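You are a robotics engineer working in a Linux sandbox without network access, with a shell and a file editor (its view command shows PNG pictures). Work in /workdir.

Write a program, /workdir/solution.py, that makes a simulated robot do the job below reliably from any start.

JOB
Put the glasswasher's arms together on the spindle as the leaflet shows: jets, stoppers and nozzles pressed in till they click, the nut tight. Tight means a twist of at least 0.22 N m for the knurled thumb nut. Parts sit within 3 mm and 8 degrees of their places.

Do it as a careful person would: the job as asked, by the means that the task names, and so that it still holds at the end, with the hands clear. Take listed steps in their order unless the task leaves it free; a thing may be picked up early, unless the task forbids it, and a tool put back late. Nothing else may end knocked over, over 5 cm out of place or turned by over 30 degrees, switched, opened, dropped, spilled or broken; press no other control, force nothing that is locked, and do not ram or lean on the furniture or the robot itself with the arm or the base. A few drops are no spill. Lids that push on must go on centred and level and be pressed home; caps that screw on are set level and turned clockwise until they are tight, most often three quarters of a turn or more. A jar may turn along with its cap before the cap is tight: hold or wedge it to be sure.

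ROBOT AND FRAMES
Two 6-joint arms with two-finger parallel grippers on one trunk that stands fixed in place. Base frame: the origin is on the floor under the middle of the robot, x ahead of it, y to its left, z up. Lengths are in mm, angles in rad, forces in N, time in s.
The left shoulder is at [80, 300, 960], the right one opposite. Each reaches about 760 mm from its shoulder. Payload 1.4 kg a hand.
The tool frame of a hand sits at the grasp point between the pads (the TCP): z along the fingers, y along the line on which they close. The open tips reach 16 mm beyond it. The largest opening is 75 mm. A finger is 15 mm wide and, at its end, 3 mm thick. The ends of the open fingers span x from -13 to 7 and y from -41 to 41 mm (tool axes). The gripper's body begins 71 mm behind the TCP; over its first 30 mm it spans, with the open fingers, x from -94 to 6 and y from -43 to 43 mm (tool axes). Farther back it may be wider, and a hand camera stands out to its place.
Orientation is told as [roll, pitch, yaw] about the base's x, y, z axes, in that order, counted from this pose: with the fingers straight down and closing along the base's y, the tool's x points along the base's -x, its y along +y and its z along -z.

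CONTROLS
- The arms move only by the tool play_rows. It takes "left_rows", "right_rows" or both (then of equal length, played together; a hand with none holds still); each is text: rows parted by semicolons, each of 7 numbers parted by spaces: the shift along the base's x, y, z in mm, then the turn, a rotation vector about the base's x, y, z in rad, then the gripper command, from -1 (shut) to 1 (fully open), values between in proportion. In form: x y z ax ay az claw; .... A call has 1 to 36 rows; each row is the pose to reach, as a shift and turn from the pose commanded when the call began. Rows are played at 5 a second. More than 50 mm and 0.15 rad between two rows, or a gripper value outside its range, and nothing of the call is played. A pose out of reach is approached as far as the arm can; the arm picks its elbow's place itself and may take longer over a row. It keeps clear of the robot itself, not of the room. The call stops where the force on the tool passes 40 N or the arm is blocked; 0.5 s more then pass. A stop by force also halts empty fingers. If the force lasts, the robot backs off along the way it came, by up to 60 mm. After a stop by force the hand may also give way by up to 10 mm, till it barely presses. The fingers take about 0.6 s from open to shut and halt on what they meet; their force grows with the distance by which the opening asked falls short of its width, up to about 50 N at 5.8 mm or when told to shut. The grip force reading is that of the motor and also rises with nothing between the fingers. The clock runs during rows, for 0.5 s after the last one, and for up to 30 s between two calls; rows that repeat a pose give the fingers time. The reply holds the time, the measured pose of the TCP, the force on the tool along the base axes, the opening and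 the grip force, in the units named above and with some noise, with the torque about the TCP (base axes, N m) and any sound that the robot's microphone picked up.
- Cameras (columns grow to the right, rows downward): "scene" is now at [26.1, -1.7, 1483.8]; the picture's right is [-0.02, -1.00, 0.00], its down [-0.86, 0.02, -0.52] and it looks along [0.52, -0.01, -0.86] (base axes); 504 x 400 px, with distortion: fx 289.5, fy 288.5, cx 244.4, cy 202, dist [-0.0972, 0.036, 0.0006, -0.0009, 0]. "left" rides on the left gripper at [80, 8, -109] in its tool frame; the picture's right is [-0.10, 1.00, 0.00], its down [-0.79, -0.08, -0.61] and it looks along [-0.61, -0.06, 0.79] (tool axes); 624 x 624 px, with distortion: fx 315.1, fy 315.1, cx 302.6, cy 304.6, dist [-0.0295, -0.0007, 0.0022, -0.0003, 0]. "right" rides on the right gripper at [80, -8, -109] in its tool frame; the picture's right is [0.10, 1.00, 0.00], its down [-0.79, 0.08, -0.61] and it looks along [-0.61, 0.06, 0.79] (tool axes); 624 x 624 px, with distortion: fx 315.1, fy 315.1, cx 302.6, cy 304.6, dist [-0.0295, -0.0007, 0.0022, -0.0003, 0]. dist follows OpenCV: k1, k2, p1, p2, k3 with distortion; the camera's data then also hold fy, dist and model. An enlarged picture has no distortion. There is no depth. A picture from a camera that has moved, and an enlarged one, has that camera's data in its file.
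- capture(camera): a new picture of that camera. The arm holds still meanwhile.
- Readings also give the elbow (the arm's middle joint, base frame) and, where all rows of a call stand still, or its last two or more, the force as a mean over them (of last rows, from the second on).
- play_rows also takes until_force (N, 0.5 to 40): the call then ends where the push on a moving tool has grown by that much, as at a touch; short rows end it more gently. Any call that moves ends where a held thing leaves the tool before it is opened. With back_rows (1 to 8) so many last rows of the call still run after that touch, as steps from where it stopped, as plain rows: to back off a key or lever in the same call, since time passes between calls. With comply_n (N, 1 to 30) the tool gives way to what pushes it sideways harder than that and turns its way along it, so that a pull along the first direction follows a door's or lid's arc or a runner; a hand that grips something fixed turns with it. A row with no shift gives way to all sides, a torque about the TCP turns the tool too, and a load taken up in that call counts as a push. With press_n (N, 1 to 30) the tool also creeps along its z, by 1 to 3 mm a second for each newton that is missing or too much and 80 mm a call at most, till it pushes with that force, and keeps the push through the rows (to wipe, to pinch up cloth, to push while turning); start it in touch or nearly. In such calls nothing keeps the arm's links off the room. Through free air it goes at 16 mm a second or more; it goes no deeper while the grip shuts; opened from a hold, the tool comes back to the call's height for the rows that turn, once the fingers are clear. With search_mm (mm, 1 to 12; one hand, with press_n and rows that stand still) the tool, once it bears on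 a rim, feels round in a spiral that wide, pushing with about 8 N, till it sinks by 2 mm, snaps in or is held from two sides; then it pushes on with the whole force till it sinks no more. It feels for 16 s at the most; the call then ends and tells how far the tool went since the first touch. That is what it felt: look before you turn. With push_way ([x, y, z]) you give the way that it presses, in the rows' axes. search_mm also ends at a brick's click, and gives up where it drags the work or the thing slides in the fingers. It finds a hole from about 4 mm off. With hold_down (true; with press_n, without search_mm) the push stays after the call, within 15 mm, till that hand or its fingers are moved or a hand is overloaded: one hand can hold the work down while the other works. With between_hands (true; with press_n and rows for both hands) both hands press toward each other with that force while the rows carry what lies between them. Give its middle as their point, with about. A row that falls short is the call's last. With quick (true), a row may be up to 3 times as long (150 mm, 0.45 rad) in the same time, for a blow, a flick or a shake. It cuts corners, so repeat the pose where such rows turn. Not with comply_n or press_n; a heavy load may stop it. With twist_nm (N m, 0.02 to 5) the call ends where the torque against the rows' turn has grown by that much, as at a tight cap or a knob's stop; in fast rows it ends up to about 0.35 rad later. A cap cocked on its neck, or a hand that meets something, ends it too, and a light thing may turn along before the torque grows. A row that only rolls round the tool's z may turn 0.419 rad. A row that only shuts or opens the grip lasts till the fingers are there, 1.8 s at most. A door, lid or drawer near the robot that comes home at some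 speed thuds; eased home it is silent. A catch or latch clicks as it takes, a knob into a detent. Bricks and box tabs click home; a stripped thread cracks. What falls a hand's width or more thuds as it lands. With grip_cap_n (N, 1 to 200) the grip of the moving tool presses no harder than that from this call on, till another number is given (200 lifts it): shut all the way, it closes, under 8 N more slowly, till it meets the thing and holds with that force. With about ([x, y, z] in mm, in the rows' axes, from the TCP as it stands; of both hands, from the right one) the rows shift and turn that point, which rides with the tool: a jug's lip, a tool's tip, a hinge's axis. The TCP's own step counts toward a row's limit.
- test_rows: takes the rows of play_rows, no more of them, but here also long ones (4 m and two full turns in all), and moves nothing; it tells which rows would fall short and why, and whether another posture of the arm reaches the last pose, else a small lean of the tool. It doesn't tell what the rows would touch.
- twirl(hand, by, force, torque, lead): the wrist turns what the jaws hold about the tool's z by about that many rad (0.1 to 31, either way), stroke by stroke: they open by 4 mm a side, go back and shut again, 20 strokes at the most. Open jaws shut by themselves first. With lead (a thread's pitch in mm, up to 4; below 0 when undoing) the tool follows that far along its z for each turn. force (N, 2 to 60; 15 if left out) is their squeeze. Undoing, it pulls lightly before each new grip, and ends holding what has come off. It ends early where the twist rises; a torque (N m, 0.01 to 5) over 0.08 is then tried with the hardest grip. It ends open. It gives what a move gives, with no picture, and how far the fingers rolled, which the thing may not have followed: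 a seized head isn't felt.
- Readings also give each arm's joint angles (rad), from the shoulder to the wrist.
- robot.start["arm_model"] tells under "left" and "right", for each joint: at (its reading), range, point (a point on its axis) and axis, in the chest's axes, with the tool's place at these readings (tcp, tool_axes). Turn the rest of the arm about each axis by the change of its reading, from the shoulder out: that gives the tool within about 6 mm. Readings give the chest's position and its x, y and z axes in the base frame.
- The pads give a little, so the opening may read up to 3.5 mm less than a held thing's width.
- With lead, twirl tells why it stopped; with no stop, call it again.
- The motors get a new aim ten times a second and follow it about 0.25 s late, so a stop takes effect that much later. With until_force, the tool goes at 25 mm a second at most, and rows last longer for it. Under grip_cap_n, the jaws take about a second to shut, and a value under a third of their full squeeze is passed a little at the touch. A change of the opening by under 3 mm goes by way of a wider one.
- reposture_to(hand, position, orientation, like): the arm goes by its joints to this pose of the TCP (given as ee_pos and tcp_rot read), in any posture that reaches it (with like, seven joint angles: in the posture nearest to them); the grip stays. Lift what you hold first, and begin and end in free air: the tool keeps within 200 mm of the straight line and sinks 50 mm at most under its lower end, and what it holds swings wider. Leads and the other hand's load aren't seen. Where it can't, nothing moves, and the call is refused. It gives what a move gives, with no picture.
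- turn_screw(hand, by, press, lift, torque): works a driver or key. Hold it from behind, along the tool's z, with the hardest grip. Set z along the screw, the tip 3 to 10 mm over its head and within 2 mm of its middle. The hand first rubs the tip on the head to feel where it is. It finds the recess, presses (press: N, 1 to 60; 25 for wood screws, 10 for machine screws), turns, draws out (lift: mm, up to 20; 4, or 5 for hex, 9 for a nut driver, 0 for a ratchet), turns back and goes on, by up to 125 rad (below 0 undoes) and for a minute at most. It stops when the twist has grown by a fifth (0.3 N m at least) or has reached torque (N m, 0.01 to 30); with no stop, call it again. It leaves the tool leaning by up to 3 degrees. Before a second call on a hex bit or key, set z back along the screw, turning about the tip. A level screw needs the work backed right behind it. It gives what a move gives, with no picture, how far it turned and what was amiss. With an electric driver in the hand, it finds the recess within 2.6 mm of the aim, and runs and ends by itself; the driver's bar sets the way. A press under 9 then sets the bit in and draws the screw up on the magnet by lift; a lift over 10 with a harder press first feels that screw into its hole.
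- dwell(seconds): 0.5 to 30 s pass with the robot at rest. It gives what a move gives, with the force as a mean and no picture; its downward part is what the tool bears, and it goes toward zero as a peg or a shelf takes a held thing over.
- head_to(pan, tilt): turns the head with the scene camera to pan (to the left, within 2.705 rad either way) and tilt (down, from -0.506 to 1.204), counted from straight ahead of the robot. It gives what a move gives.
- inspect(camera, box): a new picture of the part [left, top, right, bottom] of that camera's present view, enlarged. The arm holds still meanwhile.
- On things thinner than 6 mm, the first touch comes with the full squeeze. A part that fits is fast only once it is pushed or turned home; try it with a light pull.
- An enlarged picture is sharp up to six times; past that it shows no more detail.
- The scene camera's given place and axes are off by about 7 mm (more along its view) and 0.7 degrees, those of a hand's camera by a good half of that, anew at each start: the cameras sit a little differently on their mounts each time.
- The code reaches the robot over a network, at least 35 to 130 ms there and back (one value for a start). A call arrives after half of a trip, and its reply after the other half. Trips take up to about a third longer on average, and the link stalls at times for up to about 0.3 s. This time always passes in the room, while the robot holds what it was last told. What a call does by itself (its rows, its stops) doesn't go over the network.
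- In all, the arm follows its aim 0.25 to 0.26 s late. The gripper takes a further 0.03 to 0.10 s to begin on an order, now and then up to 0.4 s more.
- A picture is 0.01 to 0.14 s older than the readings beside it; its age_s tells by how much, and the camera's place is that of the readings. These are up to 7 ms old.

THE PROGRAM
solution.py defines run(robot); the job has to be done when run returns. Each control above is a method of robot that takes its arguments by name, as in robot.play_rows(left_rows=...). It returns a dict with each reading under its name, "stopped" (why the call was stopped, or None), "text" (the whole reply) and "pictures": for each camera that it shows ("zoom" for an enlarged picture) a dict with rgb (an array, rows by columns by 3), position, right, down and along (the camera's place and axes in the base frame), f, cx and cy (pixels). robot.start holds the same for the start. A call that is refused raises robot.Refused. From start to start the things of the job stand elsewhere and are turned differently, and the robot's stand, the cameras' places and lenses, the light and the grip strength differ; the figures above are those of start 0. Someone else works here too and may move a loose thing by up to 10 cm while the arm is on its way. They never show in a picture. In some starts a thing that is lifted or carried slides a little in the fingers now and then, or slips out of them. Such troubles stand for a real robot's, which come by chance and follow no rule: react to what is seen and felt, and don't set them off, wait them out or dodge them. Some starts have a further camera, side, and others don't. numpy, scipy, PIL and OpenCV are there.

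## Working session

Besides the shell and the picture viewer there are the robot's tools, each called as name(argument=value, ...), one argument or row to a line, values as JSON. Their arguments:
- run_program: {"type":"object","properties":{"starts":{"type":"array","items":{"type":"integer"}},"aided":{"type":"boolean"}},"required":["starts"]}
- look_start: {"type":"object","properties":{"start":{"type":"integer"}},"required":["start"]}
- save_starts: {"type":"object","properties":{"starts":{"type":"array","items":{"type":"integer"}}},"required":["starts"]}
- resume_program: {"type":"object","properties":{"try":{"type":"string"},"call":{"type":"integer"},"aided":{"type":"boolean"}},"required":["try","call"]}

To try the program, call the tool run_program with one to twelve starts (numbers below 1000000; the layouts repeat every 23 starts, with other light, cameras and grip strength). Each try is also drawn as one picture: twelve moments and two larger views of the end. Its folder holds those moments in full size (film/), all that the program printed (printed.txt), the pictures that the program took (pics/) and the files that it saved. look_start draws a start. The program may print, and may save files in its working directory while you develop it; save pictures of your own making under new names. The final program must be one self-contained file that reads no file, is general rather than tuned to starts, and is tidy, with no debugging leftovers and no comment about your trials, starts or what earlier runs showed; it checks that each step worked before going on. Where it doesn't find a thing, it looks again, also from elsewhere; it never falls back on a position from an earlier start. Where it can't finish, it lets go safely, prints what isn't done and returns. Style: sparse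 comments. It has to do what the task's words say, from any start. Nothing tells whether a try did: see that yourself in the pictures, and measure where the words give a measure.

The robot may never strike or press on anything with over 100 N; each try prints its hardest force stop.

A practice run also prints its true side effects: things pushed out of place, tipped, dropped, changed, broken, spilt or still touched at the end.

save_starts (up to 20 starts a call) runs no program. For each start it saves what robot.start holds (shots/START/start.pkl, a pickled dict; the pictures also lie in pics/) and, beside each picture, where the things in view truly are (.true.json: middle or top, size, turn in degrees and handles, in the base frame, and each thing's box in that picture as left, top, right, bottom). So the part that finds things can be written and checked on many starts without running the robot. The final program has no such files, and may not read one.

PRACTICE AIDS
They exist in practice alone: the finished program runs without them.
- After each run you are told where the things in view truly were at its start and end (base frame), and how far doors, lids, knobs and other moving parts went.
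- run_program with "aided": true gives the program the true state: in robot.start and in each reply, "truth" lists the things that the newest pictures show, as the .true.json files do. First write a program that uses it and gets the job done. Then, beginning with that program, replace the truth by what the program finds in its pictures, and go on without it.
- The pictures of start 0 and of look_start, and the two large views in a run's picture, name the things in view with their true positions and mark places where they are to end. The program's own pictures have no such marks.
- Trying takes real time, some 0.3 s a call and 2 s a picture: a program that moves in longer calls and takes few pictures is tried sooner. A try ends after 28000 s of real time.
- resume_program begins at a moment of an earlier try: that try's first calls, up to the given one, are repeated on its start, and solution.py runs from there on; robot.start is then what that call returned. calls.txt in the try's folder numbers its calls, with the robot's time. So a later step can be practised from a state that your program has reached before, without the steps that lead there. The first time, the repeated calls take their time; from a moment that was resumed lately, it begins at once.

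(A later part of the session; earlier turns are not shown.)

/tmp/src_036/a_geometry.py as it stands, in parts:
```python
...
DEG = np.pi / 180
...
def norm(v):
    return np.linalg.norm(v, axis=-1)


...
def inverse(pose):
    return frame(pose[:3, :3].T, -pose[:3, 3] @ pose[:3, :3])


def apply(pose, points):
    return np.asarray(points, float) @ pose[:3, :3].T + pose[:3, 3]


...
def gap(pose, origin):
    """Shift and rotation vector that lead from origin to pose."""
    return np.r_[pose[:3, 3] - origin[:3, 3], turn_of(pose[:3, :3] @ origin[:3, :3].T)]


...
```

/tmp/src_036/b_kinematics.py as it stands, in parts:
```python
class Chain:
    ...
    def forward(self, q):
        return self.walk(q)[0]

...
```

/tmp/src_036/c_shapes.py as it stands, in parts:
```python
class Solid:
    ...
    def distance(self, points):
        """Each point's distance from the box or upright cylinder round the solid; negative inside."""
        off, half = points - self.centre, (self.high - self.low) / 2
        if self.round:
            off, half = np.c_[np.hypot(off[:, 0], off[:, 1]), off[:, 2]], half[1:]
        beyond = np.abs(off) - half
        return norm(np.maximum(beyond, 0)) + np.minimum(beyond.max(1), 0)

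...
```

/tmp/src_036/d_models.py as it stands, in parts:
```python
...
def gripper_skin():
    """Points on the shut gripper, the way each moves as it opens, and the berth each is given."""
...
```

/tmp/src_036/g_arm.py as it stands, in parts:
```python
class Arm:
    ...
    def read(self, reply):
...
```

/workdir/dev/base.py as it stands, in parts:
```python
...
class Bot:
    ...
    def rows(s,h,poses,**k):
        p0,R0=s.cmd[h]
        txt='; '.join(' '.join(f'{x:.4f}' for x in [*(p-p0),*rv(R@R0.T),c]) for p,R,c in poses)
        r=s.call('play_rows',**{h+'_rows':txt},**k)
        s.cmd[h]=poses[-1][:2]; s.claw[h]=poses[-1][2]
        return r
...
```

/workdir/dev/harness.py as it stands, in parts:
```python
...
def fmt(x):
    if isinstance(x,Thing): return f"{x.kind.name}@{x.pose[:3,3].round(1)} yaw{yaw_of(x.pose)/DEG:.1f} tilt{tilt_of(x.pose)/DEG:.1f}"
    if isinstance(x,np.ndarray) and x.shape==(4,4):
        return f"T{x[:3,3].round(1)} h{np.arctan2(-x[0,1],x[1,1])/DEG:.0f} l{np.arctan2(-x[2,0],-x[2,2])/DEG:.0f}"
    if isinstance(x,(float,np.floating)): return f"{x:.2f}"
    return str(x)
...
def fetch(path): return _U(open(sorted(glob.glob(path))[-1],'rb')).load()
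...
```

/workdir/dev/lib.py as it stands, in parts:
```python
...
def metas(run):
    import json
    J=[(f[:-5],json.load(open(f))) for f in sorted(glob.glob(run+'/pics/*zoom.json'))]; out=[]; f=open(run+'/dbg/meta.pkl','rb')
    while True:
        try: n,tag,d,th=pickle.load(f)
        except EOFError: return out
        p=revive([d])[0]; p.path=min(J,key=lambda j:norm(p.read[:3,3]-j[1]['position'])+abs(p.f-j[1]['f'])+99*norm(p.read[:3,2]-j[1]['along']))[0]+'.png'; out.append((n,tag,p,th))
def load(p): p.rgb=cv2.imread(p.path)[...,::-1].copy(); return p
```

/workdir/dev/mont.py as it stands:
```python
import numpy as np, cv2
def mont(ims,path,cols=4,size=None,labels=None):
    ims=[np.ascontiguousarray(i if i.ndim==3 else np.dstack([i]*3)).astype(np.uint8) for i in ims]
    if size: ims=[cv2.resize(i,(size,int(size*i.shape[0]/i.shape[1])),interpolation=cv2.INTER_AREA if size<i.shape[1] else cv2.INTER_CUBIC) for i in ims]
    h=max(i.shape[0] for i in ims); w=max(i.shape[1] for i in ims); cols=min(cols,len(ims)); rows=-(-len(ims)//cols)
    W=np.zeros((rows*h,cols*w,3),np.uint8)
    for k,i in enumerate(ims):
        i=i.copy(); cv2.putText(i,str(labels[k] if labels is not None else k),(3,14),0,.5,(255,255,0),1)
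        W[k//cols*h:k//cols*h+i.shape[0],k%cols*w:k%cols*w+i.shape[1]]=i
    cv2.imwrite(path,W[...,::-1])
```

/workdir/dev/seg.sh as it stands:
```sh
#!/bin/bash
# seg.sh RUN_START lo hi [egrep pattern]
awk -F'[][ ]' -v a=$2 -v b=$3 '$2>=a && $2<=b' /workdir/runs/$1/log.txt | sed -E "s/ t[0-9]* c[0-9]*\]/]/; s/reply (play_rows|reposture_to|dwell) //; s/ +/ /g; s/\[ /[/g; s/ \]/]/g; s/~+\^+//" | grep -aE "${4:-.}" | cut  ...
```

View /tmp/m.png

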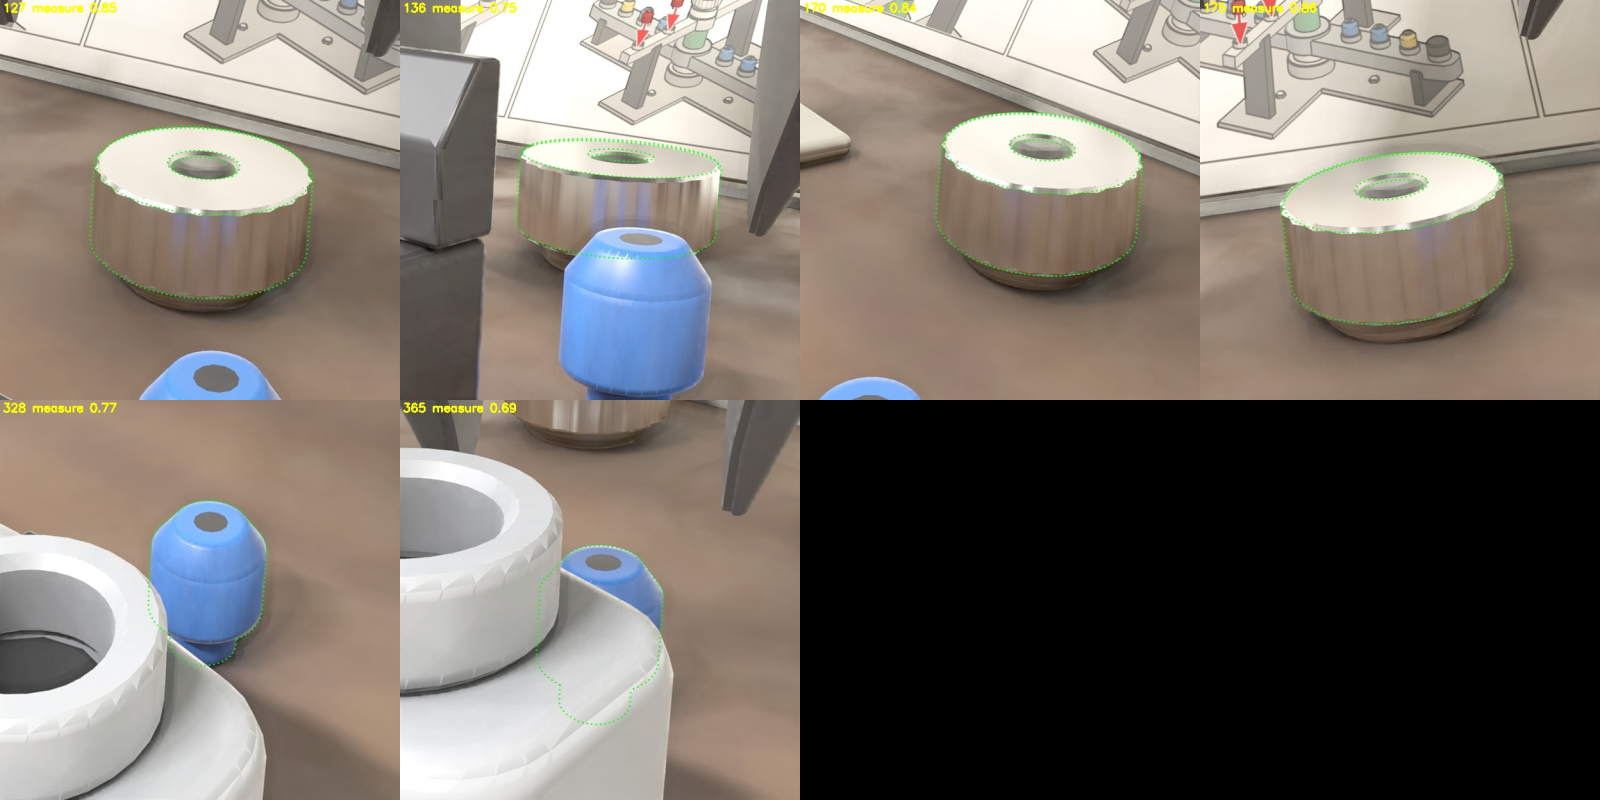

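```bash
cd /workdir; ls runs/036_start15/pics | head -20; ls runs/036_start15/pics | wc -l; cat runs/036_start15/pics/$(ls runs/036_start15/pics | grep json | sed -n 40p) | head -c 900; echo; cat dev/lib.py | head -60; cat runs/036_start15/printed.txt | head -20
```

```text
000_left.json
000_left.png
000_right.json
000_right.png
000_scene.json
000_scene.png
002_right.json
002_right.png
005_right.json
005_right.png
007_right.json
007_right.png
010_right.json
010_right.png
012_right.json
012_right.png
015_right.json
015_right.png
017_right.json
017_right.png
408
{"position": [280.5, 41.8, 870.3], "right": [0.6927, 0.7198, -0.0441], "down": [0.4419, -0.3754, 0.8147], "along": [0.57, -0.5838, -0.5782], "f": 1874.4, "cx": 243.5, "cy": 686.9, "age_s": 0.101}
import glob,pickle,sys,os,time
sys.path.insert(0,'/workdir/dev')
for _f in sorted(glob.glob('/workdir/src/*.py')): exec(compile(open(_f).read(),_f,'exec'))
from mont import mont
np.set_printoptions(precision=2,suppress=True,linewidth=200)
def load_old(path):
    L=pickle.load(open(path+'/log.pkl','rb')); am=L[0]['read']['arm_model']
    chains={h:Chain(am[h],vec(0,0,960)) for h in SIDES}; P=[]; qp={h:np.array(am[h]['at'])[JOINTS] for h in SIDES}; pl={h:np.zeros(6) for h in SIDES}
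    for l in L:
        h=l['hand']; q=np.array(l['read'][h+'_joint angles'])[JOINTS]
        pl[h]=np.clip(pl[h]+(q-qp[h])/.004,-1,1); qp[h]=q
        p=Picture(l['pic'],h,q,pl[h],l['read'][h+'_opening']); p.tag=l['tag']; chains[h].place(p); P.append(p)
    truth=list({(t['name'],tuple(t['centre'])):t for l in L for t in l['read'].get('truth',[])}.values())
    return chains,P,truth
def revive(ds):
    out=[]
    for d in ds:
        p=Picture.__new__(Picture); p.__dict__.update(d); out.append(p)
    return out
def loadP(path): return revive(pickle.load(open(path,'rb')))
def flip(im): return np.ascontiguousarray(im[::-1,::-1])
def draw(im,p,solids,pose,hidden=(),col=(0,255,0),k=1,spacing=3):
    pts,_,_=outline(p,solids,pose,hidden,spacing)
    for u in p.project(apply(pose,pts)): cv2.circle(im,tuple(((u+.5)*k*16-8).round().astype(int)),10,col,-1,cv2.LINE_AA,4)
    return im
def gam(im,g=.6): return (255*(im/255.)**g).astype(np.uint8)
def load_run(path):
    S=pickle.load(open(path+'/S.pkl','rb')); am=S['start']['arm_model']
    chains={h:Chain(am[h],np.array(S['start']['chest position'])) for h in SIDES}
    P=loadP(path+'/P.pkl')
    truth=list({(t['name'],tuple(np.round(t['centre']))):t for t in S['truth']}.values())
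    return chains,P,truth
exec(compile(open('/workdir/dev/harness.py').read(),'/workdir/dev/harness.py','exec'))
def from_json(job,path,opening):
    import json
    d=json.load(open(path+'.json')); d['rgb']=cv2.imread(path+'.png')[...,::-1].copy()
    return d
def metas(run):
    import json
    J=[(f[:-5],json.load(open(f))) for f in sorted(glob.glob(run+'/pics/*zoom.json'))]; out=[]; f=open(run+'/dbg/meta.pkl','rb')
    while True:
        try: n,tag,d,th=pickle.load(f)
        except EOFError: return out
        p=revive([d])[0]; p.path=min(J,key=lambda j:norm(p.read[:3,3]-j[1]['position'])+abs(p.f-j[1]['f'])+99*norm(p.read[:3,2]-j[1]['along']))[0]+'.png'; out.append((n,tag,p,th))
def load(p): p.rgb=cv2.imread(p.path)[...,::-1].copy(); return p
```

```bash
cd /workdir; W=190 dev/seg.sh 036_start15 318 375; head -c 1500 runs/036_start15/log.txt
```

```text
[318] touched [0.54 0.03 0.92] [-0.8 0.3 1.8]
[319] {'heard': 'snap'}
[319] push 5 [0.48 0.07 -0.77] [4.2 -1.52 4.52]
[322] protrusion blue jet 0.54 0.97 [-0.07 -0.19 -0.2] clicked True
[322] truth blue jet left [544.0, 99.0, 801.0] 0 -129.00 believed None seat [557.29 103.87 790.9] tool T[556.9 103.7 856.3] h-15 l23 stand []
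[322] == fit blue jet [557.72 -29.13 790.9] 1.07
[322] grip right blue jet@[618.8 -72.2 740.1] yaw-0.0 tilt0.1 T[613.9 -75. 765.9] h30 l30 open 30.00 lift [-8.07 -4.66 38.77]
[328] measure blue jet@[618.8 -72.2 740.1] yaw-0.0 tilt0.1 0.77 [4.05 2.6 2.2] [0.07 0.04 -0.] True
[328] !! trouble Trouble('it lies otherwise') 
[328] !! recover Trouble it lies otherwise
[330] == fit blue jet [557.72 -29.13 790.9] 1.93
[330] grip right blue jet@[622.8 -69.6 742.3] yaw-0.0 tilt0.1 T[617.3 -72.8 767.5] h30 l38 open 25.00 lift [0. 0. 40.]
[333] other 0.13 0.09
[333] other 0.13 0.27
[333] measure blue jet@[622.8 -69.6 742.3] yaw-0.0 tilt0.1 0.13 [2.41 -2.76 0.91] [0.02 0.03 0.] False
[333] !! trouble Missing(<<run_path>.Thing object at 0x7f8842b96550>) 
[333] !! recover Missing blue jet@[622.8 -69.6 742.3] yaw-0.0 tilt0.1
[354] review blue jet@[618.9 -72.3 740.3] yaw-0.0 tilt0.0 0.72 lacking []
[354] == fit blue jet [557.72 -29.13 790.9] 1.07
[354] grip right blue jet@[618.9 -72.3 740.3] yaw-0.0 tilt0.0 T[614.1 -75.1 766.1] h30 l30 open 30.00 lift [-8.07 -4.66 38.77]
[360] measure blue jet@[618.9 -72.3 740.3] yaw-0.0 tilt0.0 0.80 [4.4 2.58 2.26] [0.11 0.03 -0.] True
[360] !! trouble Trouble('it lies otherwise') 
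[360] !! recover Trouble it lies otherwise
[362] == fit blue jet [557.72 -29.13 790.9] 1.23
[362] grip right blue jet@[623.3 -69.7 742.6] yaw-0.0 tilt0.1 T[617.8 -72.9 767.8] h30 l38 open 30.00 lift [0. 0. 40.]
[365] other 0.69 0.38
[365] other 0.69 0.69
[365] measure blue jet@[623.3 -69.7 742.6] yaw-0.0 tilt0.1 0.69 [0.98 0.93 1.32] [-0.02 -0.01 -0.] True
[366] stage 0.55 [0.25 -0.77 1.05]
[367] stage 0.20 [1.4 -0.15 2.73]
[368] stage 0 [1.23 -0.17 1.71]
[371] at grasp [0.04 0.02 0.74] [-0.19 -0.08 -0.02]
[372] measure blue jet@[624.3 -68.8 743.9] yaw-0.0 tilt0.1 hidden
[373] closed 14.00 51.30 width 16.00
[375] hold blue jet 0.87 [-1.86 0.22 -5.41] [0. 2.14 0.05]
[375] carry T[552.9 -32.8 821.9] h30 l40 drop 0.00
[55 t95 c18] fingers right 13 0.91 [ 0.13 -0.11 -2.22  0.    0.   -0.  ]
[55 t95 c18] fingers left 13 0.93 [ 0.52 -0.89 -1.38  0.    0.   -0.  ]
[55 t95 c66] levelling [-0.   -0.   -0.79] [-0.06  0.13  0.  ]
[55 t95 c67] found stand@[557.4  53.9 739.5] yaw0.2 tilt0.1 0.69
[55 t95 c68] found rack@[ 533.1 -266.7  739.8] yaw0.2 tilt0.2 0.92
[55 t95 c68] found leaflet@[736.8 -57.3 741.9] yaw5.5 tilt29.7 0.58
[55 t95 c70] found wash arm@[538.7 258.9 740.1] yaw-5.7 tilt0.0 0.86
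[55 t95 c70] found rinse arm@[534.8 362.4 739.3] yaw0.2 tilt0.1 0.72
[55 t95 c71] found blue jet@[ 635.2 -337.5  740.1] yaw0.0 tilt0.0 0.83
[55 t95 c71] found blue jet@[ 459.7 -120.6  740.3] yaw0.0 tilt0.0 0.81
[55 t95 c71] found blue jet@[618.8 -72.2 740.1] yaw-0.0 tilt0.1 0.80
[55 t95 c74] found blue jet@[527.6 134.5 752.6] yaw108.0 tilt90.5 0.78
[55 t95 c74] found yellow jet@[ 395.9 -194.   740.1] yaw-0.0 tilt0.0 0.84
[55 t95 c76] found yellow jet@[ 540.6 -101.2  747.8] yaw93.1 tilt90.6 0.76
[55 t95 c76] found nozzle@[660.4 109.5 740.1] yaw0.0 tilt0.1 0.83
[55 t95 c78] found nozzle@[ 407.6 -124.5  740.2] yaw0.0 tilt0.0 0.80
[55 t95 c78] found nozzle@[509.7 -98.4 740.2] yaw0.0 tilt0.0 0.85
[55 t95 c79] found nozzle@[ 660.9 -189.2  740. ] yaw-0.0 tilt0.0 0.78
[55 t95 c79] found sleeve@[481.7 496.6 740.1] yaw0.0 tilt0.2 0.88
[55 t95 c80] found bush@[630.6 422.  740. ] yaw-0.0 tilt0.1 0.91
[55 t95 c80] found bush@[450.2 119.9 740. ] yaw0.0 tilt0.1 0.87
[55 t95 c81] found nut@[669.9 -36.1 740.6] yaw0.0 tilt0.0
```

```bash
cd /workdir; cat > /tmp/t_mount.py <<'E'
exec(open('/workdir/dev/lib.py').read())
import json
for s in sys.argv[2:]:
    run=f'runs/{sys.argv[1]}_start{s}'
    j=fetch(run+'/keep/*_step.pkl'); ch={h.side:h.chain for h in j.hands}
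    M=metas(run); rows={h:[] for h in ch}
    for n,tag,p,th in M:
        rows[p.side].append((n,tag,inverse(ch[p.side].forward(p.joints))@p.read,p,json.load(open(p.path[:-4]+'.json'))['age_s']))
    for h,r in rows.items():
        if not r: continue
        med=np.median([m[:3,3] for _,_,m,_,_ in r],0)
        ref=min(r,key=lambda x:norm(x[2][:3,3]-med))[2]
        d=np.array([gap(m,ref) for _,_,m,_,_ in r])
        print(s,h,len(r),'pos dev pct',np.percentile(norm(d[:,:3]),[50,90,99]),'rot',np.percentile(norm(d[:,3:])/DEG,[50,90,99]))
        for (n,tag,m,p,age),g in zip(r,d):
            if norm(g[:3])>.7 or norm(g[3:])>.3*DEG: print('   ',n,tag,g[:3],g[3:]/DEG,'age',age,'q',p.joints)
E
python3 /tmp/t_mount.py 036 15 0 7 17; sed -n 1,200p src/a_geometry.py | grep -n "class Picture" -A60
```

```text
15 right 57 pos dev pct [0.41 0.9  1.9 ] rot [0.11 0.17 0.29]
    100 measure [-0.7   0.55  0.42] [-0.04  0.06  0.09] age 0.091 q [ 0.32  1.16  0.74  1.25  1.19 -1.36]
    192 hold [ 0.76 -0.98 -0.28] [0.09 0.23 0.01] age 0.092 q [0.44 1.29 0.75 0.19 1.8  0.41]
    198 measure [-0.78 -0.28 -0.17] [-0.03  0.1   0.08] age 0.105 q [0.44 1.34 0.76 0.2  1.82 0.41]
    201 measure [-0.7   0.37 -0.15] [-0.04  0.1   0.09] age 0.099 q [ 0.38  1.34  0.62  0.37  1.37 -0.42]
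    333 measure [-0.71  0.17 -0.21] [-0.03 -0.08  0.02] age 0.095 q [ 0.36  1.09  0.98  0.54  1.47 -0.14]
    365 measure [-2.47  0.14 -0.25] [ 0.06 -0.34  0.04] age 0.097 q [ 0.35  1.1   0.98  0.53  1.46 -0.14]
    418 measure [ 0.42 -1.07  0.87] [0.04 0.01 0.07] age 0.083 q [0.4  1.08 1.14 1.3  1.05 1.03]
    425 measure [ 0.59 -0.56  0.84] [0.09 0.02 0.09] age 0.08 q [0.41 1.16 1.15 1.2  1.05 1.03]
    428 hold [ 0.44 -0.93  0.61] [ 0.06 -0.    0.08] age 0.099 q [0.41 1.09 1.15 1.29 1.05 1.03]
    482 measure [0.09 0.39 0.62] [0.01 0.12 0.14] age 0.097 q [ 0.7   0.94  1.23  1.08  1.56 -0.17]
15 left 75 pos dev pct [0.49 1.28 1.56] rot [0.09 0.14 0.18]
    79 measure [-1.37  0.23  0.05] [ 0.06 -0.02 -0.05] age 0.073 q [ 0.32  0.88  1.27  0.75  1.23 -0.86]
    84 measure [-1.22  0.19  0.14] [ 0.14 -0.04 -0.01] age 0.102 q [ 0.32  0.94  1.33  0.63  1.23 -0.83]
    87 hold [-1.3  -0.17  0.31] [ 0.13 -0.08 -0.05] age 0.073 q [ 0.32  0.88  1.28  0.75  1.23 -0.83]
    246 hold [-1.14  0.2   0.64] [ 0.02 -0.09  0.03] age 0.1 q [ 0.28  0.98  0.7   1.25  0.9  -1.18]
    249 hold [-1.4   0.15  0.68] [ 0.05 -0.    0.04] age 0.073 q [ 0.28  0.98  0.75  1.2   0.9  -1.18]
    249 aim [-1.4   0.15  0.68] [ 0.05 -0.    0.04] age 0.073 q [ 0.28  0.98  0.75  1.2   0.9  -1.18]
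    258 measure [-1.26  0.27  0.51] [ 0.14 -0.03 -0.  ] age 0.1 q [ 0.27  0.98  0.73  1.22  0.9  -1.18]
    488 measure [-0.7  -0.36  0.16] [ 0.01  0.   -0.  ] age 0.098 q [ 0.87  0.49  2.34 -0.59  1.66  0.16]
    499 hold [0.44 0.69 0.76] [0.08 0.05 0.03] age 0.083 q [-0.07  0.96  1.48  1.22  1.14  0.66]
    504 measure [0.63 0.94 0.66] [ 0.1   0.02 -0.01] age 0.085 q [-0.07  0.98  1.47  1.22  1.14  0.66]
    579 measure [-0.68  0.03  0.18] [ 0.12 -0.06 -0.02] age 0.105 q [ 0.73  0.63  1.7   0.61  1.52 -0.01]
    600 measure [ 0.64  0.49 -0.26] [ 0.05 -0.06  0.03] age 0.089 q [-0.44  0.56  1.85  0.2   1.6   0.12]
    604 measure [ 0.47  0.25 -0.65] [ 0.03  0.01 -0.03] age 0.077 q [-0.44  0.66  1.89  0.07  1.59  0.11]
    607 hold [ 0.26  0.56 -0.82] [0.   0.04 0.02] age 0.098 q [-0.44  0.56  1.85  0.2   1.59  0.12]
    646 measure [-0.97  0.18  0.35] [ 0.1 -0.1 -0. ] age 0.104 q [ 0.34  0.58  1.88  0.38  1.11 -0.85]
    652 measure [-0.97  0.14  0.39] [ 0.09 -0.01 -0.02] age 0.091 q [ 0.34  0.67  1.9   0.25  1.11 -0.85]
    655 hold [-1.34 -0.32  0.65] [ 0.   -0.08  0.  ] age 0.076 q [ 0.34  0.58  1.87  0.39  1.11 -0.85]
    660 hold [-0.78  0.15 -0.18] [ 0.1  -0.02  0.03] age 0.084 q [ 0.46  0.77  1.13  0.7   1.5  -0.01]
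    660 aim [-0.78  0.15 -0.18] [ 0.1  -0.02  0.03] age 0.084 q [ 0.46  0.77  1.13  0.7   1.5  -0.01]
0 right 67 pos dev pct [0.42 0.75 0.98] rot [0.1  0.13 0.15]
    160 measure [-0.05 -0.84  0.17] [-0.06 -0.01  0.01] age 0.022 q [-0.48  0.32  2.24  0.07  1.62  0.06]
    165 measure [ 0.24 -1.08  0.24] [-0.1  -0.01 -0.01] age 0.024 q [-0.47  0.45  2.29 -0.1   1.62  0.06]
    215 measure [-0.34  0.77  0.12] [-0.03  0.09  0.07] age 0.031 q [-0.01  0.82  1.38  0.97  1.06 -1.56]
    219 measure [-0.33  0.65  0.16] [-0.06  0.11  0.03] age 0.047 q [-0.01  0.89  1.43  0.86  1.06 -1.56]
    222 hold [-0.44  0.56  0.18] [-0.09  0.12  0.02] age 0.027 q [-0.01  0.82  1.38  0.98  1.06 -1.56]
    236 measure [ 0.06 -0.75 -0.03] [-0.12 -0.07 -0.04] age 0.039 q [-0.36  1.17  0.75  0.72  1.55 -0.06]
    242 measure [-0.03 -0.7   0.03] [-0.07  0.06 -0.  ] age 0.021 q [-0.34  1.21  0.83  0.59  1.55 -0.06]
    265 measure [-0.13 -0.75 -0.14] [-0.12  0.03  0.  ] age 0.025 q [-0.15  1.04  1.22  0.24  1.66  0.12]
    295 measure [-0.08 -0.78  0.1 ] [-0.09 -0.04  0.03] age 0.053 q [-0.51  0.94  1.13  0.88  1.6   0.04]
    301 measure [-0.11 -0.88  0.12] [-0.09  0.02 -0.01] age 0.051 q [-0.49  1.    1.18  0.77  1.6   0.04]
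    304 hold [-0.27 -0.68 -0.06] [-0.12  0.05  0.08] age 0.031 q [-0.49  0.93  1.14  0.88  1.6   0.04]
0 left 36 pos dev pct [0.62 1.29 1.75] rot [0.08 0.13 0.15]
    120 hold [-0.41  0.86  0.55] [-0.15 -0.01  0.04] age 0.03 q [ 0.41  1.08  0.57  1.09  0.83 -0.94]
    123 hold [-0.39  1.19  0.3 ] [-0.09  0.01  0.06] age 0.037 q [ 0.42  1.06  0.66  1.    0.83 -0.93]
    123 aim [-0.39  1.19  0.3 ] [-0.09  0.01  0.06] age 0.037 q [ 0.42  1.06  0.66  1.    0.83 -0.93]
    127 hold [-0.45  1.    0.64] [-0.06 -0.02  0.05] age 0.04 q [ 0.42  1.1   0.97  0.65  0.83 -0.92]
    133 measure [-0.67  1.    0.39] [-0.13  0.03 -0.  ] age 0.051 q [ 0.41  1.05  0.65  1.03  0.82 -0.95]
    349 measure [ 0.28 -0.07 -0.66] [-0.   -0.03  0.01] age 0.032 q [-0.4   0.48  2.3  -0.33  1.45 -0.05]
    352 hold [ 0.55 -0.52 -0.65] [-0.01 -0.02 -0.07] age 0.052 q [-0.4   0.35  2.26 -0.15  1.45 -0.05]
    366 measure [ 1.28  0.56 -0.92] [ 0.04  0.01 -0.04] age 0.052 q [-0.03  1.03  1.07  0.57  2.05  0.86]
    371 measure [ 1.49  0.37 -0.94] [ 0.02  0.02 -0.02] age 0.023 q [-0.02  1.1   1.11  0.46  2.05  0.86]
    374 hold [ 0.73  0.59 -1.24] [ 0.05  0.11 -0.02] age 0.026 q [-0.02  1.03  1.07  0.57  2.05  0.86]
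    391 measure [ 0.54 -0.04 -0.59] [-0.   -0.08 -0.06] age 0.039 q [-0.18  0.53  2.06 -0.12  1.59  0.13]
    395 measure [ 0.55 -0.5  -0.5 ] [-0.08  0.05 -0.05] age 0.023 q [-0.16  0.64  2.07 -0.26  1.59  0.13]
    403 hold [-0.4  -0.57  0.15] [-0.11 -0.07 -0.01] age 0.044 q [0.62 0.88 1.   0.57 1.58 0.15]
    403 aim [-0.4  -0.57  0.15] [-0.11 -0.07 -0.01] age 0.044 q [0.62 0.88 1.   0.57 1.58 0.15]
7 right 71 pos dev pct [0.38 0.66 1.05] rot [0.12 0.17 0.21]
    89 measure [ 0.42  0.52 -0.28] [-0.04  0.02  0.09] age 0.037 q [0.19 1.22 0.61 1.29 1.54 1.23]
    95 measure [ 0.64  0.84 -0.35] [-0.04 -0.05 -0.01] age 0.041 q [0.19 1.25 0.71 1.18 1.54 1.23]
    98 hold [ 0.44  0.76 -0.54] [-0.    0.02  0.02] age 0.049 q [0.19 1.23 0.61 1.31 1.54 1.23]
    105 measure [-0.03 -0.43 -0.91] [0.02 0.04 0.02] age 0.021 q [0.83 0.94 1.2  1.03 1.53 0.05]
    264 measure [ 0.1   0.71 -0.09] [ 0.04 -0.04  0.05] age 0.018 q [-0.36  0.96  1.1   0.86  1.54 -0.09]
7 left 58 pos dev pct [0.39 0.99 1.33] rot [0.08 0.11 0.14]
    83 measure [ 0.56 -0.35 -0.33] [-0.08 -0.05  0.  ] age 0.027 q [0.57 0.92 0.86 0.84 1.63 0.03]
    121 hold [ 0.75 -0.54 -0.59] [-0.1   0.03  0.04] age 0.035 q [ 0.47  1.06  0.53  1.12  1.09 -0.8 ]
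    124 hold [ 0.71 -0.91 -0.5 ] [-0.07 -0.02  0.09] age 0.038 q [ 0.47  1.04  0.62  1.06  1.1  -0.8 ]
    124 aim [ 0.71 -0.91 -0.5 ] [-0.07 -0.02  0.09] age 0.038 q [ 0.47  1.04  0.62  1.06  1.1  -0.8 ]
    133 measure [ 0.93 -0.76 -0.8 ] [-0.02 -0.    0.08] age 0.031 q [ 0.46  1.06  0.62  1.06  1.1  -0.8 ]
    326 measure [ 0.81 -0.46 -0.18] [ 0.   -0.03  0.1 ] age 0.033 q [ 0.98  0.84  1.32  0.62  1.57 -0.07]
    330 measure [ 1.03 -0.37 -0.12] [-0.05 -0.04  0.1 ] age 0.041 q [ 0.97  0.92  1.36  0.5   1.57 -0.07]
    333 hold [ 0.89 -0.5  -0.39] [-0.09  0.01  0.04] age 0.033 q [ 0.97  0.86  1.31  0.61  1.57 -0.07]
    707 measure [-0.6  -0.05  0.38] [-0.03 -0.06 -0.01] age 0.035 q [-0.13  1.41  0.65  0.19  1.51 -0.09]
    733 measure [-0.31 -0.23  0.69] [ 0.02 -0.06 -0.02] age 0.038 q [-0.13  1.34  0.63  0.29  1.51 -0.09]
17 right 114 pos dev pct [0.45 0.9  1.22] rot [0.08 0.13 0.18]
    111 hold [ 0.23  0.87 -0.29] [ 0.09  0.03 -0.01] age 0.033 q [ 0.76  0.54  1.96  0.12  1.09 -0.86]
    116 hold [ 0.41  0.85 -0.24] [ 0.02  0.   -0.1 ] age 0.016 q [ 0.39  1.08  0.58  1.18  0.96 -1.23]
    116 aim [ 0.41  0.85 -0.24] [ 0.02  0.   -0.1 ] age 0.016 q [ 0.39  1.08  0.58  1.18  0.96 -1.23]
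    124 measure [ 0.41  0.64 -0.02] [ 0.01  0.04 -0.03] age 0.015 q [ 0.39  1.01  0.65  1.15  0.97 -1.24]
    127 measure [-0.62 -0.18  0.37] [-0.14  0.03  0.05] age 0.032 q [-0.45  0.41  2.06  0.26  1.62 -0.07]
    133 measure [-0.79 -0.06  0.61] [-0.1   0.04  0.03] age 0.023 q [-0.45  0.52  2.11  0.1   1.62 -0.07]
    136 hold [-1.   -0.53  0.52] [-0.12  0.07  0.05] age 0.032 q [-0.44  0.4   2.07  0.26  1.62 -0.06]
    303 measure [-0.54 -0.42  0.23] [-0.09  0.01  0.03] age 0.041 q [ 0.03  0.93  1.53 -0.14  1.61 -0.12]
    538 measure [-0.44 -0.46  0.6 ] [-0.1   0.01  0.05] age 0.034 q [-0.34  0.11  2.54 -0.05  1.55 -0.21]
    543 measure [-0.47 -0.46  0.62] [-0.14  0.08  0.07] age 0.014 q [-0.35  0.28  2.59 -0.27  1.55 -0.22]
    563 measure [-0.15  0.76 -0.46] [ 0.06  0.05 -0.04] age 0.035 q [ 0.44  1.04  0.71  0.99  0.92 -1.14]
    569 measure [ 0.11  0.7  -0.29] [ 0.01  0.03 -0.02] age 0.023 q [ 0.43  1.03  0.73  0.98  0.91 -1.14]
    575 measure [ 0.07  0.71 -0.23] [ 0.04  0.05 -0.02] age 0.038 q [ 0.43  1.04  0.71  1.    0.91 -1.14]
    582 measure [ 0.08  0.93 -0.32] [ 0.12 -0.02 -0.01] age 0.042 q [ 0.43  1.05  0.68  1.01  0.92 -1.15]
    592 measure [ 0.16  0.83 -0.25] [ 0.12  0.02 -0.03] age 0.04 q [ 0.43  1.04  0.72  0.98  0.92 -1.15]
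    600 measure [ 0.24  0.9  -0.12] [ 0.06 -0.03  0.02] age 0.039 q [ 0.43  1.04  0.71  0.99  0.92 -1.15]
    609 measure [ 0.31  1.21 -0.22] [ 0.11  0.03 -0.02] age 0.026 q [ 0.43  1.04  0.72  0.98  0.92 -1.14]
    622 measure [ 0.33  0.65 -0.31] [-0.01 -0.02 -0.05] age 0.022 q [ 0.44  1.05  0.71  0.99  0.92 -1.15]
    643 measure [ 0.19  0.89 -0.34] [ 0.08  0.02 -0.  ] age 0.03 q [ 0.43  1.03  0.74  0.97  0.92 -1.15]
    649 measure [-0.13  0.82 -0.27] [ 0.02  0.09 -0.04] age 0.024 q [ 0.43  1.02  0.76  0.95  0.92 -1.14]
    665 measure [ 0.2   0.86 -0.21] [ 0.01 -0.02 -0.03] age 0.032 q [ 0.43  1.05  0.73  0.98  0.91 -1.14]
    680 measure [ 0.04  0.58 -0.63] [ 0.11  0.04 -0.05] age 0.023 q [ 0.43  1.03  0.76  0.95  0.92 -1.15]
    740 measure [ 0.22  0.59 -0.32] [ 0.05  0.02 -0.06] age 0.016 q [ 0.43  1.03  0.76  0.95  0.92 -1.14]
    756 measure [-0.39 -0.53  0.33] [-0.16  0.06  0.04] age 0.022 q [-0.28  1.14  0.77  0.79  1.58 -0.15]
    766 hold [-0.67 -0.45  0.2 ] [-0.05 -0.02  0.  ] age 0.041 q [-0.28  1.13  0.78  0.82  1.58 -0.15]
    868 proud [-0.26 -0.77  0.33] [-0.14 -0.05  0.03] age 0.018 q [0.58 1.17 0.44 0.98 1.91 0.35]
    1032 measure [-0.78  0.11 -0.01] [-0.12  0.05  0.  ] age 0.032 q [-0.08  1.13  0.8   1.29  1.41  0.82]
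    1036 measure [-0.61  0.29  0.18] [-0.11  0.07  0.04] age 0.019 q [-0.08  1.18  0.85  1.21  1.41  0.82]
    1039 hold [-0.92  0.05  0.02] [-0.13  0.06 -0.03] age 0.031 q [-0.08  1.14  0.79  1.32  1.41  0.82]
    1047 measure [ 0.65 -0.11  0.38] [-0.08 -0.05 -0.01] age 0.016 q [ 0.51  0.83  1.55  1.07  1.58 -0.15]
17 left 121 pos dev pct [0.58 0.89 1.36] rot [0.09 0.15 0.2 ]
    81 measure [0.58 0.97 0.31] [ 0.02  0.12 -0.04] age 0.039 q [ 0.31  1.09  0.93  0.8   0.78 -1.13]
    91 hold [0.64 0.35 0.12] [-0.11  0.06 -0.05] age 0.024 q [ 0.32  1.1   0.93  0.81  0.78 -1.13]
    93 hold [-0.22 -0.45  0.55] [ 0.02  0.01 -0.02] age 0.023 q [ 0.21  0.37  2.5  -0.53  1.5  -0.02]
    98 measure [ 0.18 -0.38  0.67] [-0.04 -0.04 -0.03] age 0.046 q [ 0.23  0.37  2.54 -0.66  1.51 -0.02]
    158 measure [-0.22 -0.81  0.18] [-0.05  0.04 -0.05] age 0.044 q [ 0.23  0.56  2.04  0.14  1.5  -0.03]
    270 proud [-0.31 -0.53 -0.39] [-0.02  0.05 -0.03] age 0.032 q [0.33 1.07 0.7  1.13 1.5  0.09]
    363 measure [-0.08  0.24  0.68] [ 0.01  0.08 -0.05] age 0.029 q [ 1.03  0.7   2.16 -0.61  1.76  0.22]
    366 hold [ 0.18 -0.06  0.7 ] [ 0.    0.03 -0.05] age 0.04 q [ 1.02  0.57  2.16 -0.48  1.75  0.21]
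    368 hold [ 0.38 -1.31 -0.83] [-0.04 -0.   -0.07] age 0.024 q [0.3  0.99 1.4  1.22 1.06 0.72]
    373 measure [ 0.53 -1.23 -0.43] [-0.03 -0.02 -0.11] age 0.046 q [0.31 0.97 1.43 1.18 1.06 0.73]
    425 measure [ 0.18 -0.57  0.56] [-0.07 -0.02 -0.06] age 0.03 q [ 0.2   1.19  0.75  0.53  1.49 -0.04]
    436 measure [ 0.1 -0.5  0.5] [-0.01 -0.04 -0.04] age 0.037 q [ 0.2   1.35  0.62  0.51  1.49 -0.04]
    449 hold [0.03 0.57 0.43] [0.02 0.01 0.01] age 0.029 q [ 0.12  1.31  0.56  0.6   1.07 -0.5 ]
    454 hold [-0.21 -0.16  0.68] [-0.05  0.01 -0.04] age 0.043 q [0.53 0.63 1.46 0.22 1.52 0.02]
    454 aim [-0.21 -0.16  0.68] [-0.05  0.01 -0.04] age 0.043 q [0.53 0.63 1.46 0.22 1.52 0.02]
    460 measure [0.16 0.05 0.71] [ 0.05  0.06 -0.  ] age 0.024 q [0.53 0.62 1.46 0.24 1.51 0.01]
    463 measure [-0.08 -0.74  0.1 ] [-0.01  0.   -0.11] age 0.015 q [-0.08  0.7   1.63  0.45  1.4  -0.32]
    474 hold [-0.12 -0.87  0.  ] [-0.09  0.04 -0.11] age 0.03 q [0.59 0.32 2.27 0.23 1.72 0.55]
    481 measure [ 0.05 -0.85  0.26] [-0.01 -0.   -0.  ] age 0.036 q [0.58 0.32 2.27 0.23 1.73 0.55]
    484 measure [-0.05 -0.55  0.55] [-0.03 -0.03 -0.07] age 0.039 q [0.54 0.28 2.35 0.01 1.68 0.3 ]
    493 hold [-0.04 -0.69  0.35] [-0.    0.02 -0.  ] age 0.019 q [ 0.54  0.27  2.36 -0.    1.68  0.3 ]
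    495 hold [ 0.31 -0.6   0.25] [-0.04 -0.07 -0.02] age 0.021 q [0.57 0.97 0.7  0.98 1.69 0.32]
    498 hold [-0.07 -0.64  0.28] [ 0.   -0.01 -0.04] age 0.022 q [0.57 0.99 0.71 0.95 1.69 0.32]
    498 aim [-0.07 -0.64  0.28] [ 0.   -0.01 -0.04] age 0.022 q [0.57 0.99 0.71 0.95 1.69 0.32]
    510 measure [ 0.32 -0.81  0.14] [ 0.05 -0.05 -0.09] age 0.039 q [-0.4   0.49  2.05  0.09  1.46 -0.12]
    519 measure [ 0.1  -1.15 -0.1 ] [-0.06 -0.09 -0.07] age 0.026 q [-0.39  0.59  2.08 -0.05  1.46 -0.12]
    522 hold [-0.09 -0.96  0.09] [ 0.04 -0.01 -0.07] age 0.045 q [-0.38  0.47  2.05  0.09  1.46 -0.11]
    895 hold [ 0.08 -0.64  0.39] [-0.08  0.   -0.01] age 0.029 q [0.53 0.66 1.71 0.25 1.65 0.24]
    905 hold [0.1  0.88 0.05] [-0.04  0.15  0.01] age 0.032 q [ 0.6   0.6   1.52  0.63  1.2  -0.64]
    905 aim [0.1  0.88 0.05] [-0.04  0.15  0.01] age 0.032 q [ 0.6   0.6   1.52  0.63  1.2  -0.64]
    935 hold [0.42 0.68 0.05] [ 0.03  0.15 -0.01] age 0.038 q [ 0.6   0.59  1.53  0.61  1.19 -0.64]
    935 aim [0.42 0.68 0.05] [ 0.03  0.15 -0.01] age 0.038 q [ 0.6   0.59  1.53  0.61  1.19 -0.64]
    947 hold [ 0.19  0.83 -0.2 ] [-0.08  0.17 -0.07] age 0.016 q [ 0.6   0.58  1.56  0.58  1.19 -0.63]
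    947 aim [ 0.19  0.83 -0.2 ] [-0.08  0.17 -0.07] age 0.016 q [ 0.6   0.58  1.56  0.58  1.19 -0.63]
    971 hold [0.7  0.51 0.13] [-0.08  0.04 -0.05] age 0.019 q [ 0.59  0.56  1.6   0.53  1.16 -0.64]
    971 aim [0.7  0.51 0.13] [-0.08  0.04 -0.05] age 0.019 q [ 0.59  0.56  1.6   0.53  1.16 -0.64]
    984 hold [0.23 0.83 0.35] [-0.05  0.07  0.04] age 0.037 q [ 0.59  0.56  1.59  0.51  1.15 -0.63]
    984 aim [0.23 0.83 0.35] [-0.05  0.07  0.04] age 0.037 q [ 0.59  0.56  1.59  0.51  1.15 -0.63]
    1026 proud [ 0.14  0.83 -0.15] [-0.01  0.12 -0.04] age 0.021 q [ 0.66  0.8   1.03  1.15  1.37 -0.63]
    1062 hold [0.33 0.68 0.5 ] [ 0.    0.02 -0.04] age 0.044 q [ 1.    0.67  1.88 -0.28  1.47 -0.01]
    1064 hold [ 0.07 -0.57  0.77] [-0.07  0.04 -0.05] age 0.042 q [ 0.43  1.11  0.67  0.49  1.46 -0.05]
    1067 hold [0.24 0.14 0.86] [ 0.03  0.   -0.03] age 0.041 q [ 0.43  1.07  0.85  0.3   1.46 -0.05]
    1067 aim [0.24 0.14 0.86] [ 0.03  0.   -0.03] age 0.041 q [ 0.43  1.07  0.85  0.3   1.46 -0.05]
    1078 proud [0.37 0.29 0.59] [-0.04  0.04  0.  ] age 0.032 q [ 0.36  1.21  0.48  0.61  1.09 -0.35]
    1083 measure [ 0.02 -0.22  0.74] [-0.03 -0.02 -0.  ] age 0.022 q [ 0.43  1.1   0.73  0.44  1.45 -0.05]
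128:class Picture:
129-    """A hand camera's picture; pose is the best estimate of the camera's true pose."""
130-
131-    blocked = None  # a mask of the pixels whose edges are to be ignored
132-
133-    def __init__(self, data, side, joints, play, opening):
134-        self.rgb = np.asarray(data["rgb"], np.uint8)
135-        self.side, self.joints, self.play, self.opening = side, joints, play, opening
136-        self.f = data["f"]
137-        self.matrix = np.array([[self.f, 0, data["cx"]], [0, data.get("fy", self.f), data["cy"]], [0, 0, 1.]])
138-        self.dist = np.array(data.get("dist", np.zeros(5)), float)
139-        axes = nearest_rotation(np.c_[data["right"], data["down"], data["along"]])
140-        self.read = frame(axes, data["position"])
141-        self.pose = self.read.copy()
142-        self.tool = None
143-        self.size = vec(self.rgb.shape[1], self.rgb.shape[0])
144-
145-    @property
146-    def eye(self):
147-        return self.pose[:3, 3]
148-
149-    def local(self, points):
150-        return (np.asarray(points, float) - self.eye) @ self.pose[:3, :3]
151-
152-    def project(self, points):
153-        p = self.local(points)
154-        depth = np.maximum(p[..., 2], 1.)
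155-        x, y = np.clip(p[..., 0] / depth, -2, 2), np.clip(p[..., 1] / depth, -2, 2)
156-        if self.dist.any():
157-            k1, k2, p1, p2, k3 = self.dist
158-            r2 = x * x + y * y
159-            s = 1 + r2 * (k1 + r2 * (k2 + r2 * k3))
160-            x, y = (x * s + 2 * p1 * x * y + p2 * (r2 + 2 * x * x),
161-                    y * s + 2 * p2 * x * y + p1 * (r2 + 2 * y * y))
162-        k = self.matrix
163-        return np.stack([x * k[0, 0] + k[0, 2], y * k[1, 1] + k[1, 2]], -1)
164-
165-    def normalise(self, pixels):
166-        pixels = np.asarray(pixels, float).reshape(-1, 1, 2)
167-        return cv2.undistortPoints(pixels, self.matrix, self.dist).reshape(-1, 2)
168-
169-    def rays(self, pixels):
170-        xy = self.normalise(pixels)
171-        return unit(np.c_[xy, np.ones(len(xy))]) @ self.pose[:3, :3].T
172-
173-    def shows(self, pixels, margin=2):
174-        return ((pixels >= margin) & (pixels <= self.size - 1 - margin)).all(-1)
175-
176-
177-def sample(image, pixels):
178-    pixels = np.asarray(pixels, np.float32)
179-    flat = pixels.reshape(-1, pixels.shape[-2], 2)
180-    values = cv2.remap(image, flat, None, cv2.INTER_LINEAR, borderMode=cv2.BORDER_REPLICATE)
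181-    return values.reshape(pixels.shape[:-1] + image.shape[2:])
```

```bash
cd /workdir; grep -n "def gripper" -A32 src/d_models.py | head -80; cat > /tmp/t_c.py <<'E'
exec(open('/workdir/dev/lib.py').read())
run='runs/036_start15'
M=metas(run)
for n,tag,p,th in M:
    if n in (127,136,170,175,328,333,360,365,372) and tag in('measure','hidden'):
        f=[f for f in sorted(glob.glob(run+'/keep/*_step.pkl')) if int(os.path.basename(f)[:4])<=n][-1]
        j=fetch(f); h=[h for h in j.hands if h.side==p.side][0]
        pts,ways,berth=gripper_skin(); P=apply(p.tool,pts+p.opening*ways)
        out=[]
        for t in j.scene.things[1:]:
            if t.kind.round: continue
            d=t.distance(P,60.)-berth; k=d.argmin()
            e=t.distance(p.eye[None],90.)[0]
            if d[k]<25: out.append(f"{t.kind.name} {d[k]:.1f} at {pts[k].round()} eye {e:.0f}")
        print(n,fmt(p.tool),'eye',p.eye.round(),out,'table',(P[:,2]-berth).min()-740)
E
python3 /tmp/t_c.py
```

```text
4:def gripper_at(opening):
5-    waist = [(6, 0, -10.5), (6, 8.1, -10.5), (-24, 0, -10.5), (-32, 5.5, -10.5)]
6-    tip = [(6, 0, 16), (6, 2.8, 16.4), (-5.3, 0, 16), (-9, 2.8, 15.5), (-18, 0, 1), *waist]
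7-    blade = [(6, 0, -52), (6, 25, -52), (-50, 0, -52), (-94, 22, -52), (-62, 12, -32), *waist]
8-    root = [(x, y, z) for x in (-94, 6) for y in (3, 26) for z in (-50, -69)]
9-    solids = [Solid((np.array(piece) + [0, opening / 2, 0]) * [1, side, 1], "black")
10-              for piece in (tip, blade, root) for side in (-1, 1)]
11-    camera = box((-12, 12), (-20, 20), (-12, 12), None).points @ turn([0, 37.7 * DEG, 0]) + [87, 0, -118.5]
12-    return solids + [box((-94, 7), (-43, 43), (-61, -88), None), box((-94, -70), (-43, 43), (-88, -110), None),
13-                     lathe([(30, -88), (30, -185)], None, x=-44), box((-20, 85), (-12, 12), (-116, -129), None),
14-                     Solid(camera, None)]
15-
16-
17:def gripper(opening):
18-    """The gripper's pieces in the tool frame: fingertips, blades, roots, body, and last the camera."""
19-    return gripper_at(round(opening * 5) / 5)
20-
21-
22-@lru_cache(1)
23:def gripper_skin():
24-    """Points on the shut gripper, the way each moves as it opens, and the berth each is given."""
25-    pieces = zip(gripper(0), [2.5] * 2 + [7] * 2 + [11] * 7, [-1, 1] * 3 + [0] * 5)
26-    skins = [(solid.skin(spacing), way) for solid, spacing, way in pieces]
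27-    points = np.vstack([skin for skin, _ in skins])
28-    ways = np.concatenate([np.full(len(skin), way) for skin, way in skins])
29-    return points, ways[:, None] * vec(0, .5, 0), np.clip((4 - points[:, 2]) / 15, 0, 4)
30-
31-
32-class Kind:
33-    """A kind of thing. Its frame stands on its foot; a long thing lies along x."""
34-
35-    def __init__(self, name, colour, solids, count=1, waist=None, stem=0., sockets=(), weight=0.):
36-        self.name, self.colour, self.solids, self.count, self.weight = name, colour, solids, count, weight
37-        self.waist, self.stem, self.sockets = waist, stem, sockets  # waist: the heights fit to be gripped
38-        points = np.vstack([solid.points for solid in solids])
39-        self.height, self.radius = points[:, 2].max(), norm(points[:, :2]).max()
40-        self.centre, self.half = (points.max(0) + points.min(0)) / 2, np.ptp(points, axis=0) / 2
41-        self.round = self.radius < 20
42-
43-    @cached_property
44-    def skin(self):
45-        return np.vstack([solid.skin(4 if self.round else 7) for solid in self.solids])
46-
47-
48-def plug(name, colour, count, stem, shoulder, profile):
49-    peg = lathe([(stem - .7, 0), (stem, .7), (stem, shoulder + .4)], colour)
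50-    body = lathe([(profile[0][0] - .6, shoulder), (profile[0][0], shoulder + .6), *profile], colour)
51-    return Kind(name, colour, [peg, body], count, (shoulder + .6, profile[0][1]), shoulder)
52-
53-
54-def wash_arm():
55-    sockets = [(side * x, 26.) for x in (50, 83, 116, 149) for side in (-1, 1)]
127 T[649.6 -45.4 800.4] h30 l45 eye [ 543. -117.  822.] [] table 44.35564026273016
136 T[665.9 -37.9 765.8] h30 l45 eye [ 559. -109.  786.] ['stand 0.7 at [  86.   20. -104.] eye 30'] table 9.845266386849403
170 T[676.1 -32.7 811.7] h45 l52 eye [ 590. -130.  816.] [] table 56.777598256943406
175 T[681.7 -23.8 799.4] h-0 l51 eye [552. -33. 804.] ['stand 17.1 at [  6.  26. -50.] eye 49'] table 39.110064017624836
328 T[608.1 -77.8 809.3] h30 l31 eye [ 509. -144.  861.] ['wash arm 24.3 at [6. 5. 4.] eye 84'] table 52.12616427419243
333 T[608.6 -76.9 799.8] h30 l36 eye [ 506. -145.  840.] ['stand 23.2 at [ 6.  3. -1.] eye 90', 'wash arm 19.6 at [ 6.  7. -7.] eye 70'] table 42.99406112467034
360 T[608.6 -78.2 809.5] h30 l31 eye [ 509. -145.  861.] [] table 52.347186255445536
365 T[608.  -77.9 792.2] h30 l36 eye [ 506. -145.  835.] ['stand 17.6 at [ 6.  3. -4.] eye 86', 'wash arm 13.1 at [  6.  14. -26.] eye 65'] table 35.301455281446465
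372 T[618.8 -71.9 769.9] h30 l38 eye [ 515. -141.  806.] ['stand 11.9 at [  6.   0. -33.] eye 65', 'wash arm 3.8 at [  6.  18. -35.] eye 42'] table 13.188147332504286
```

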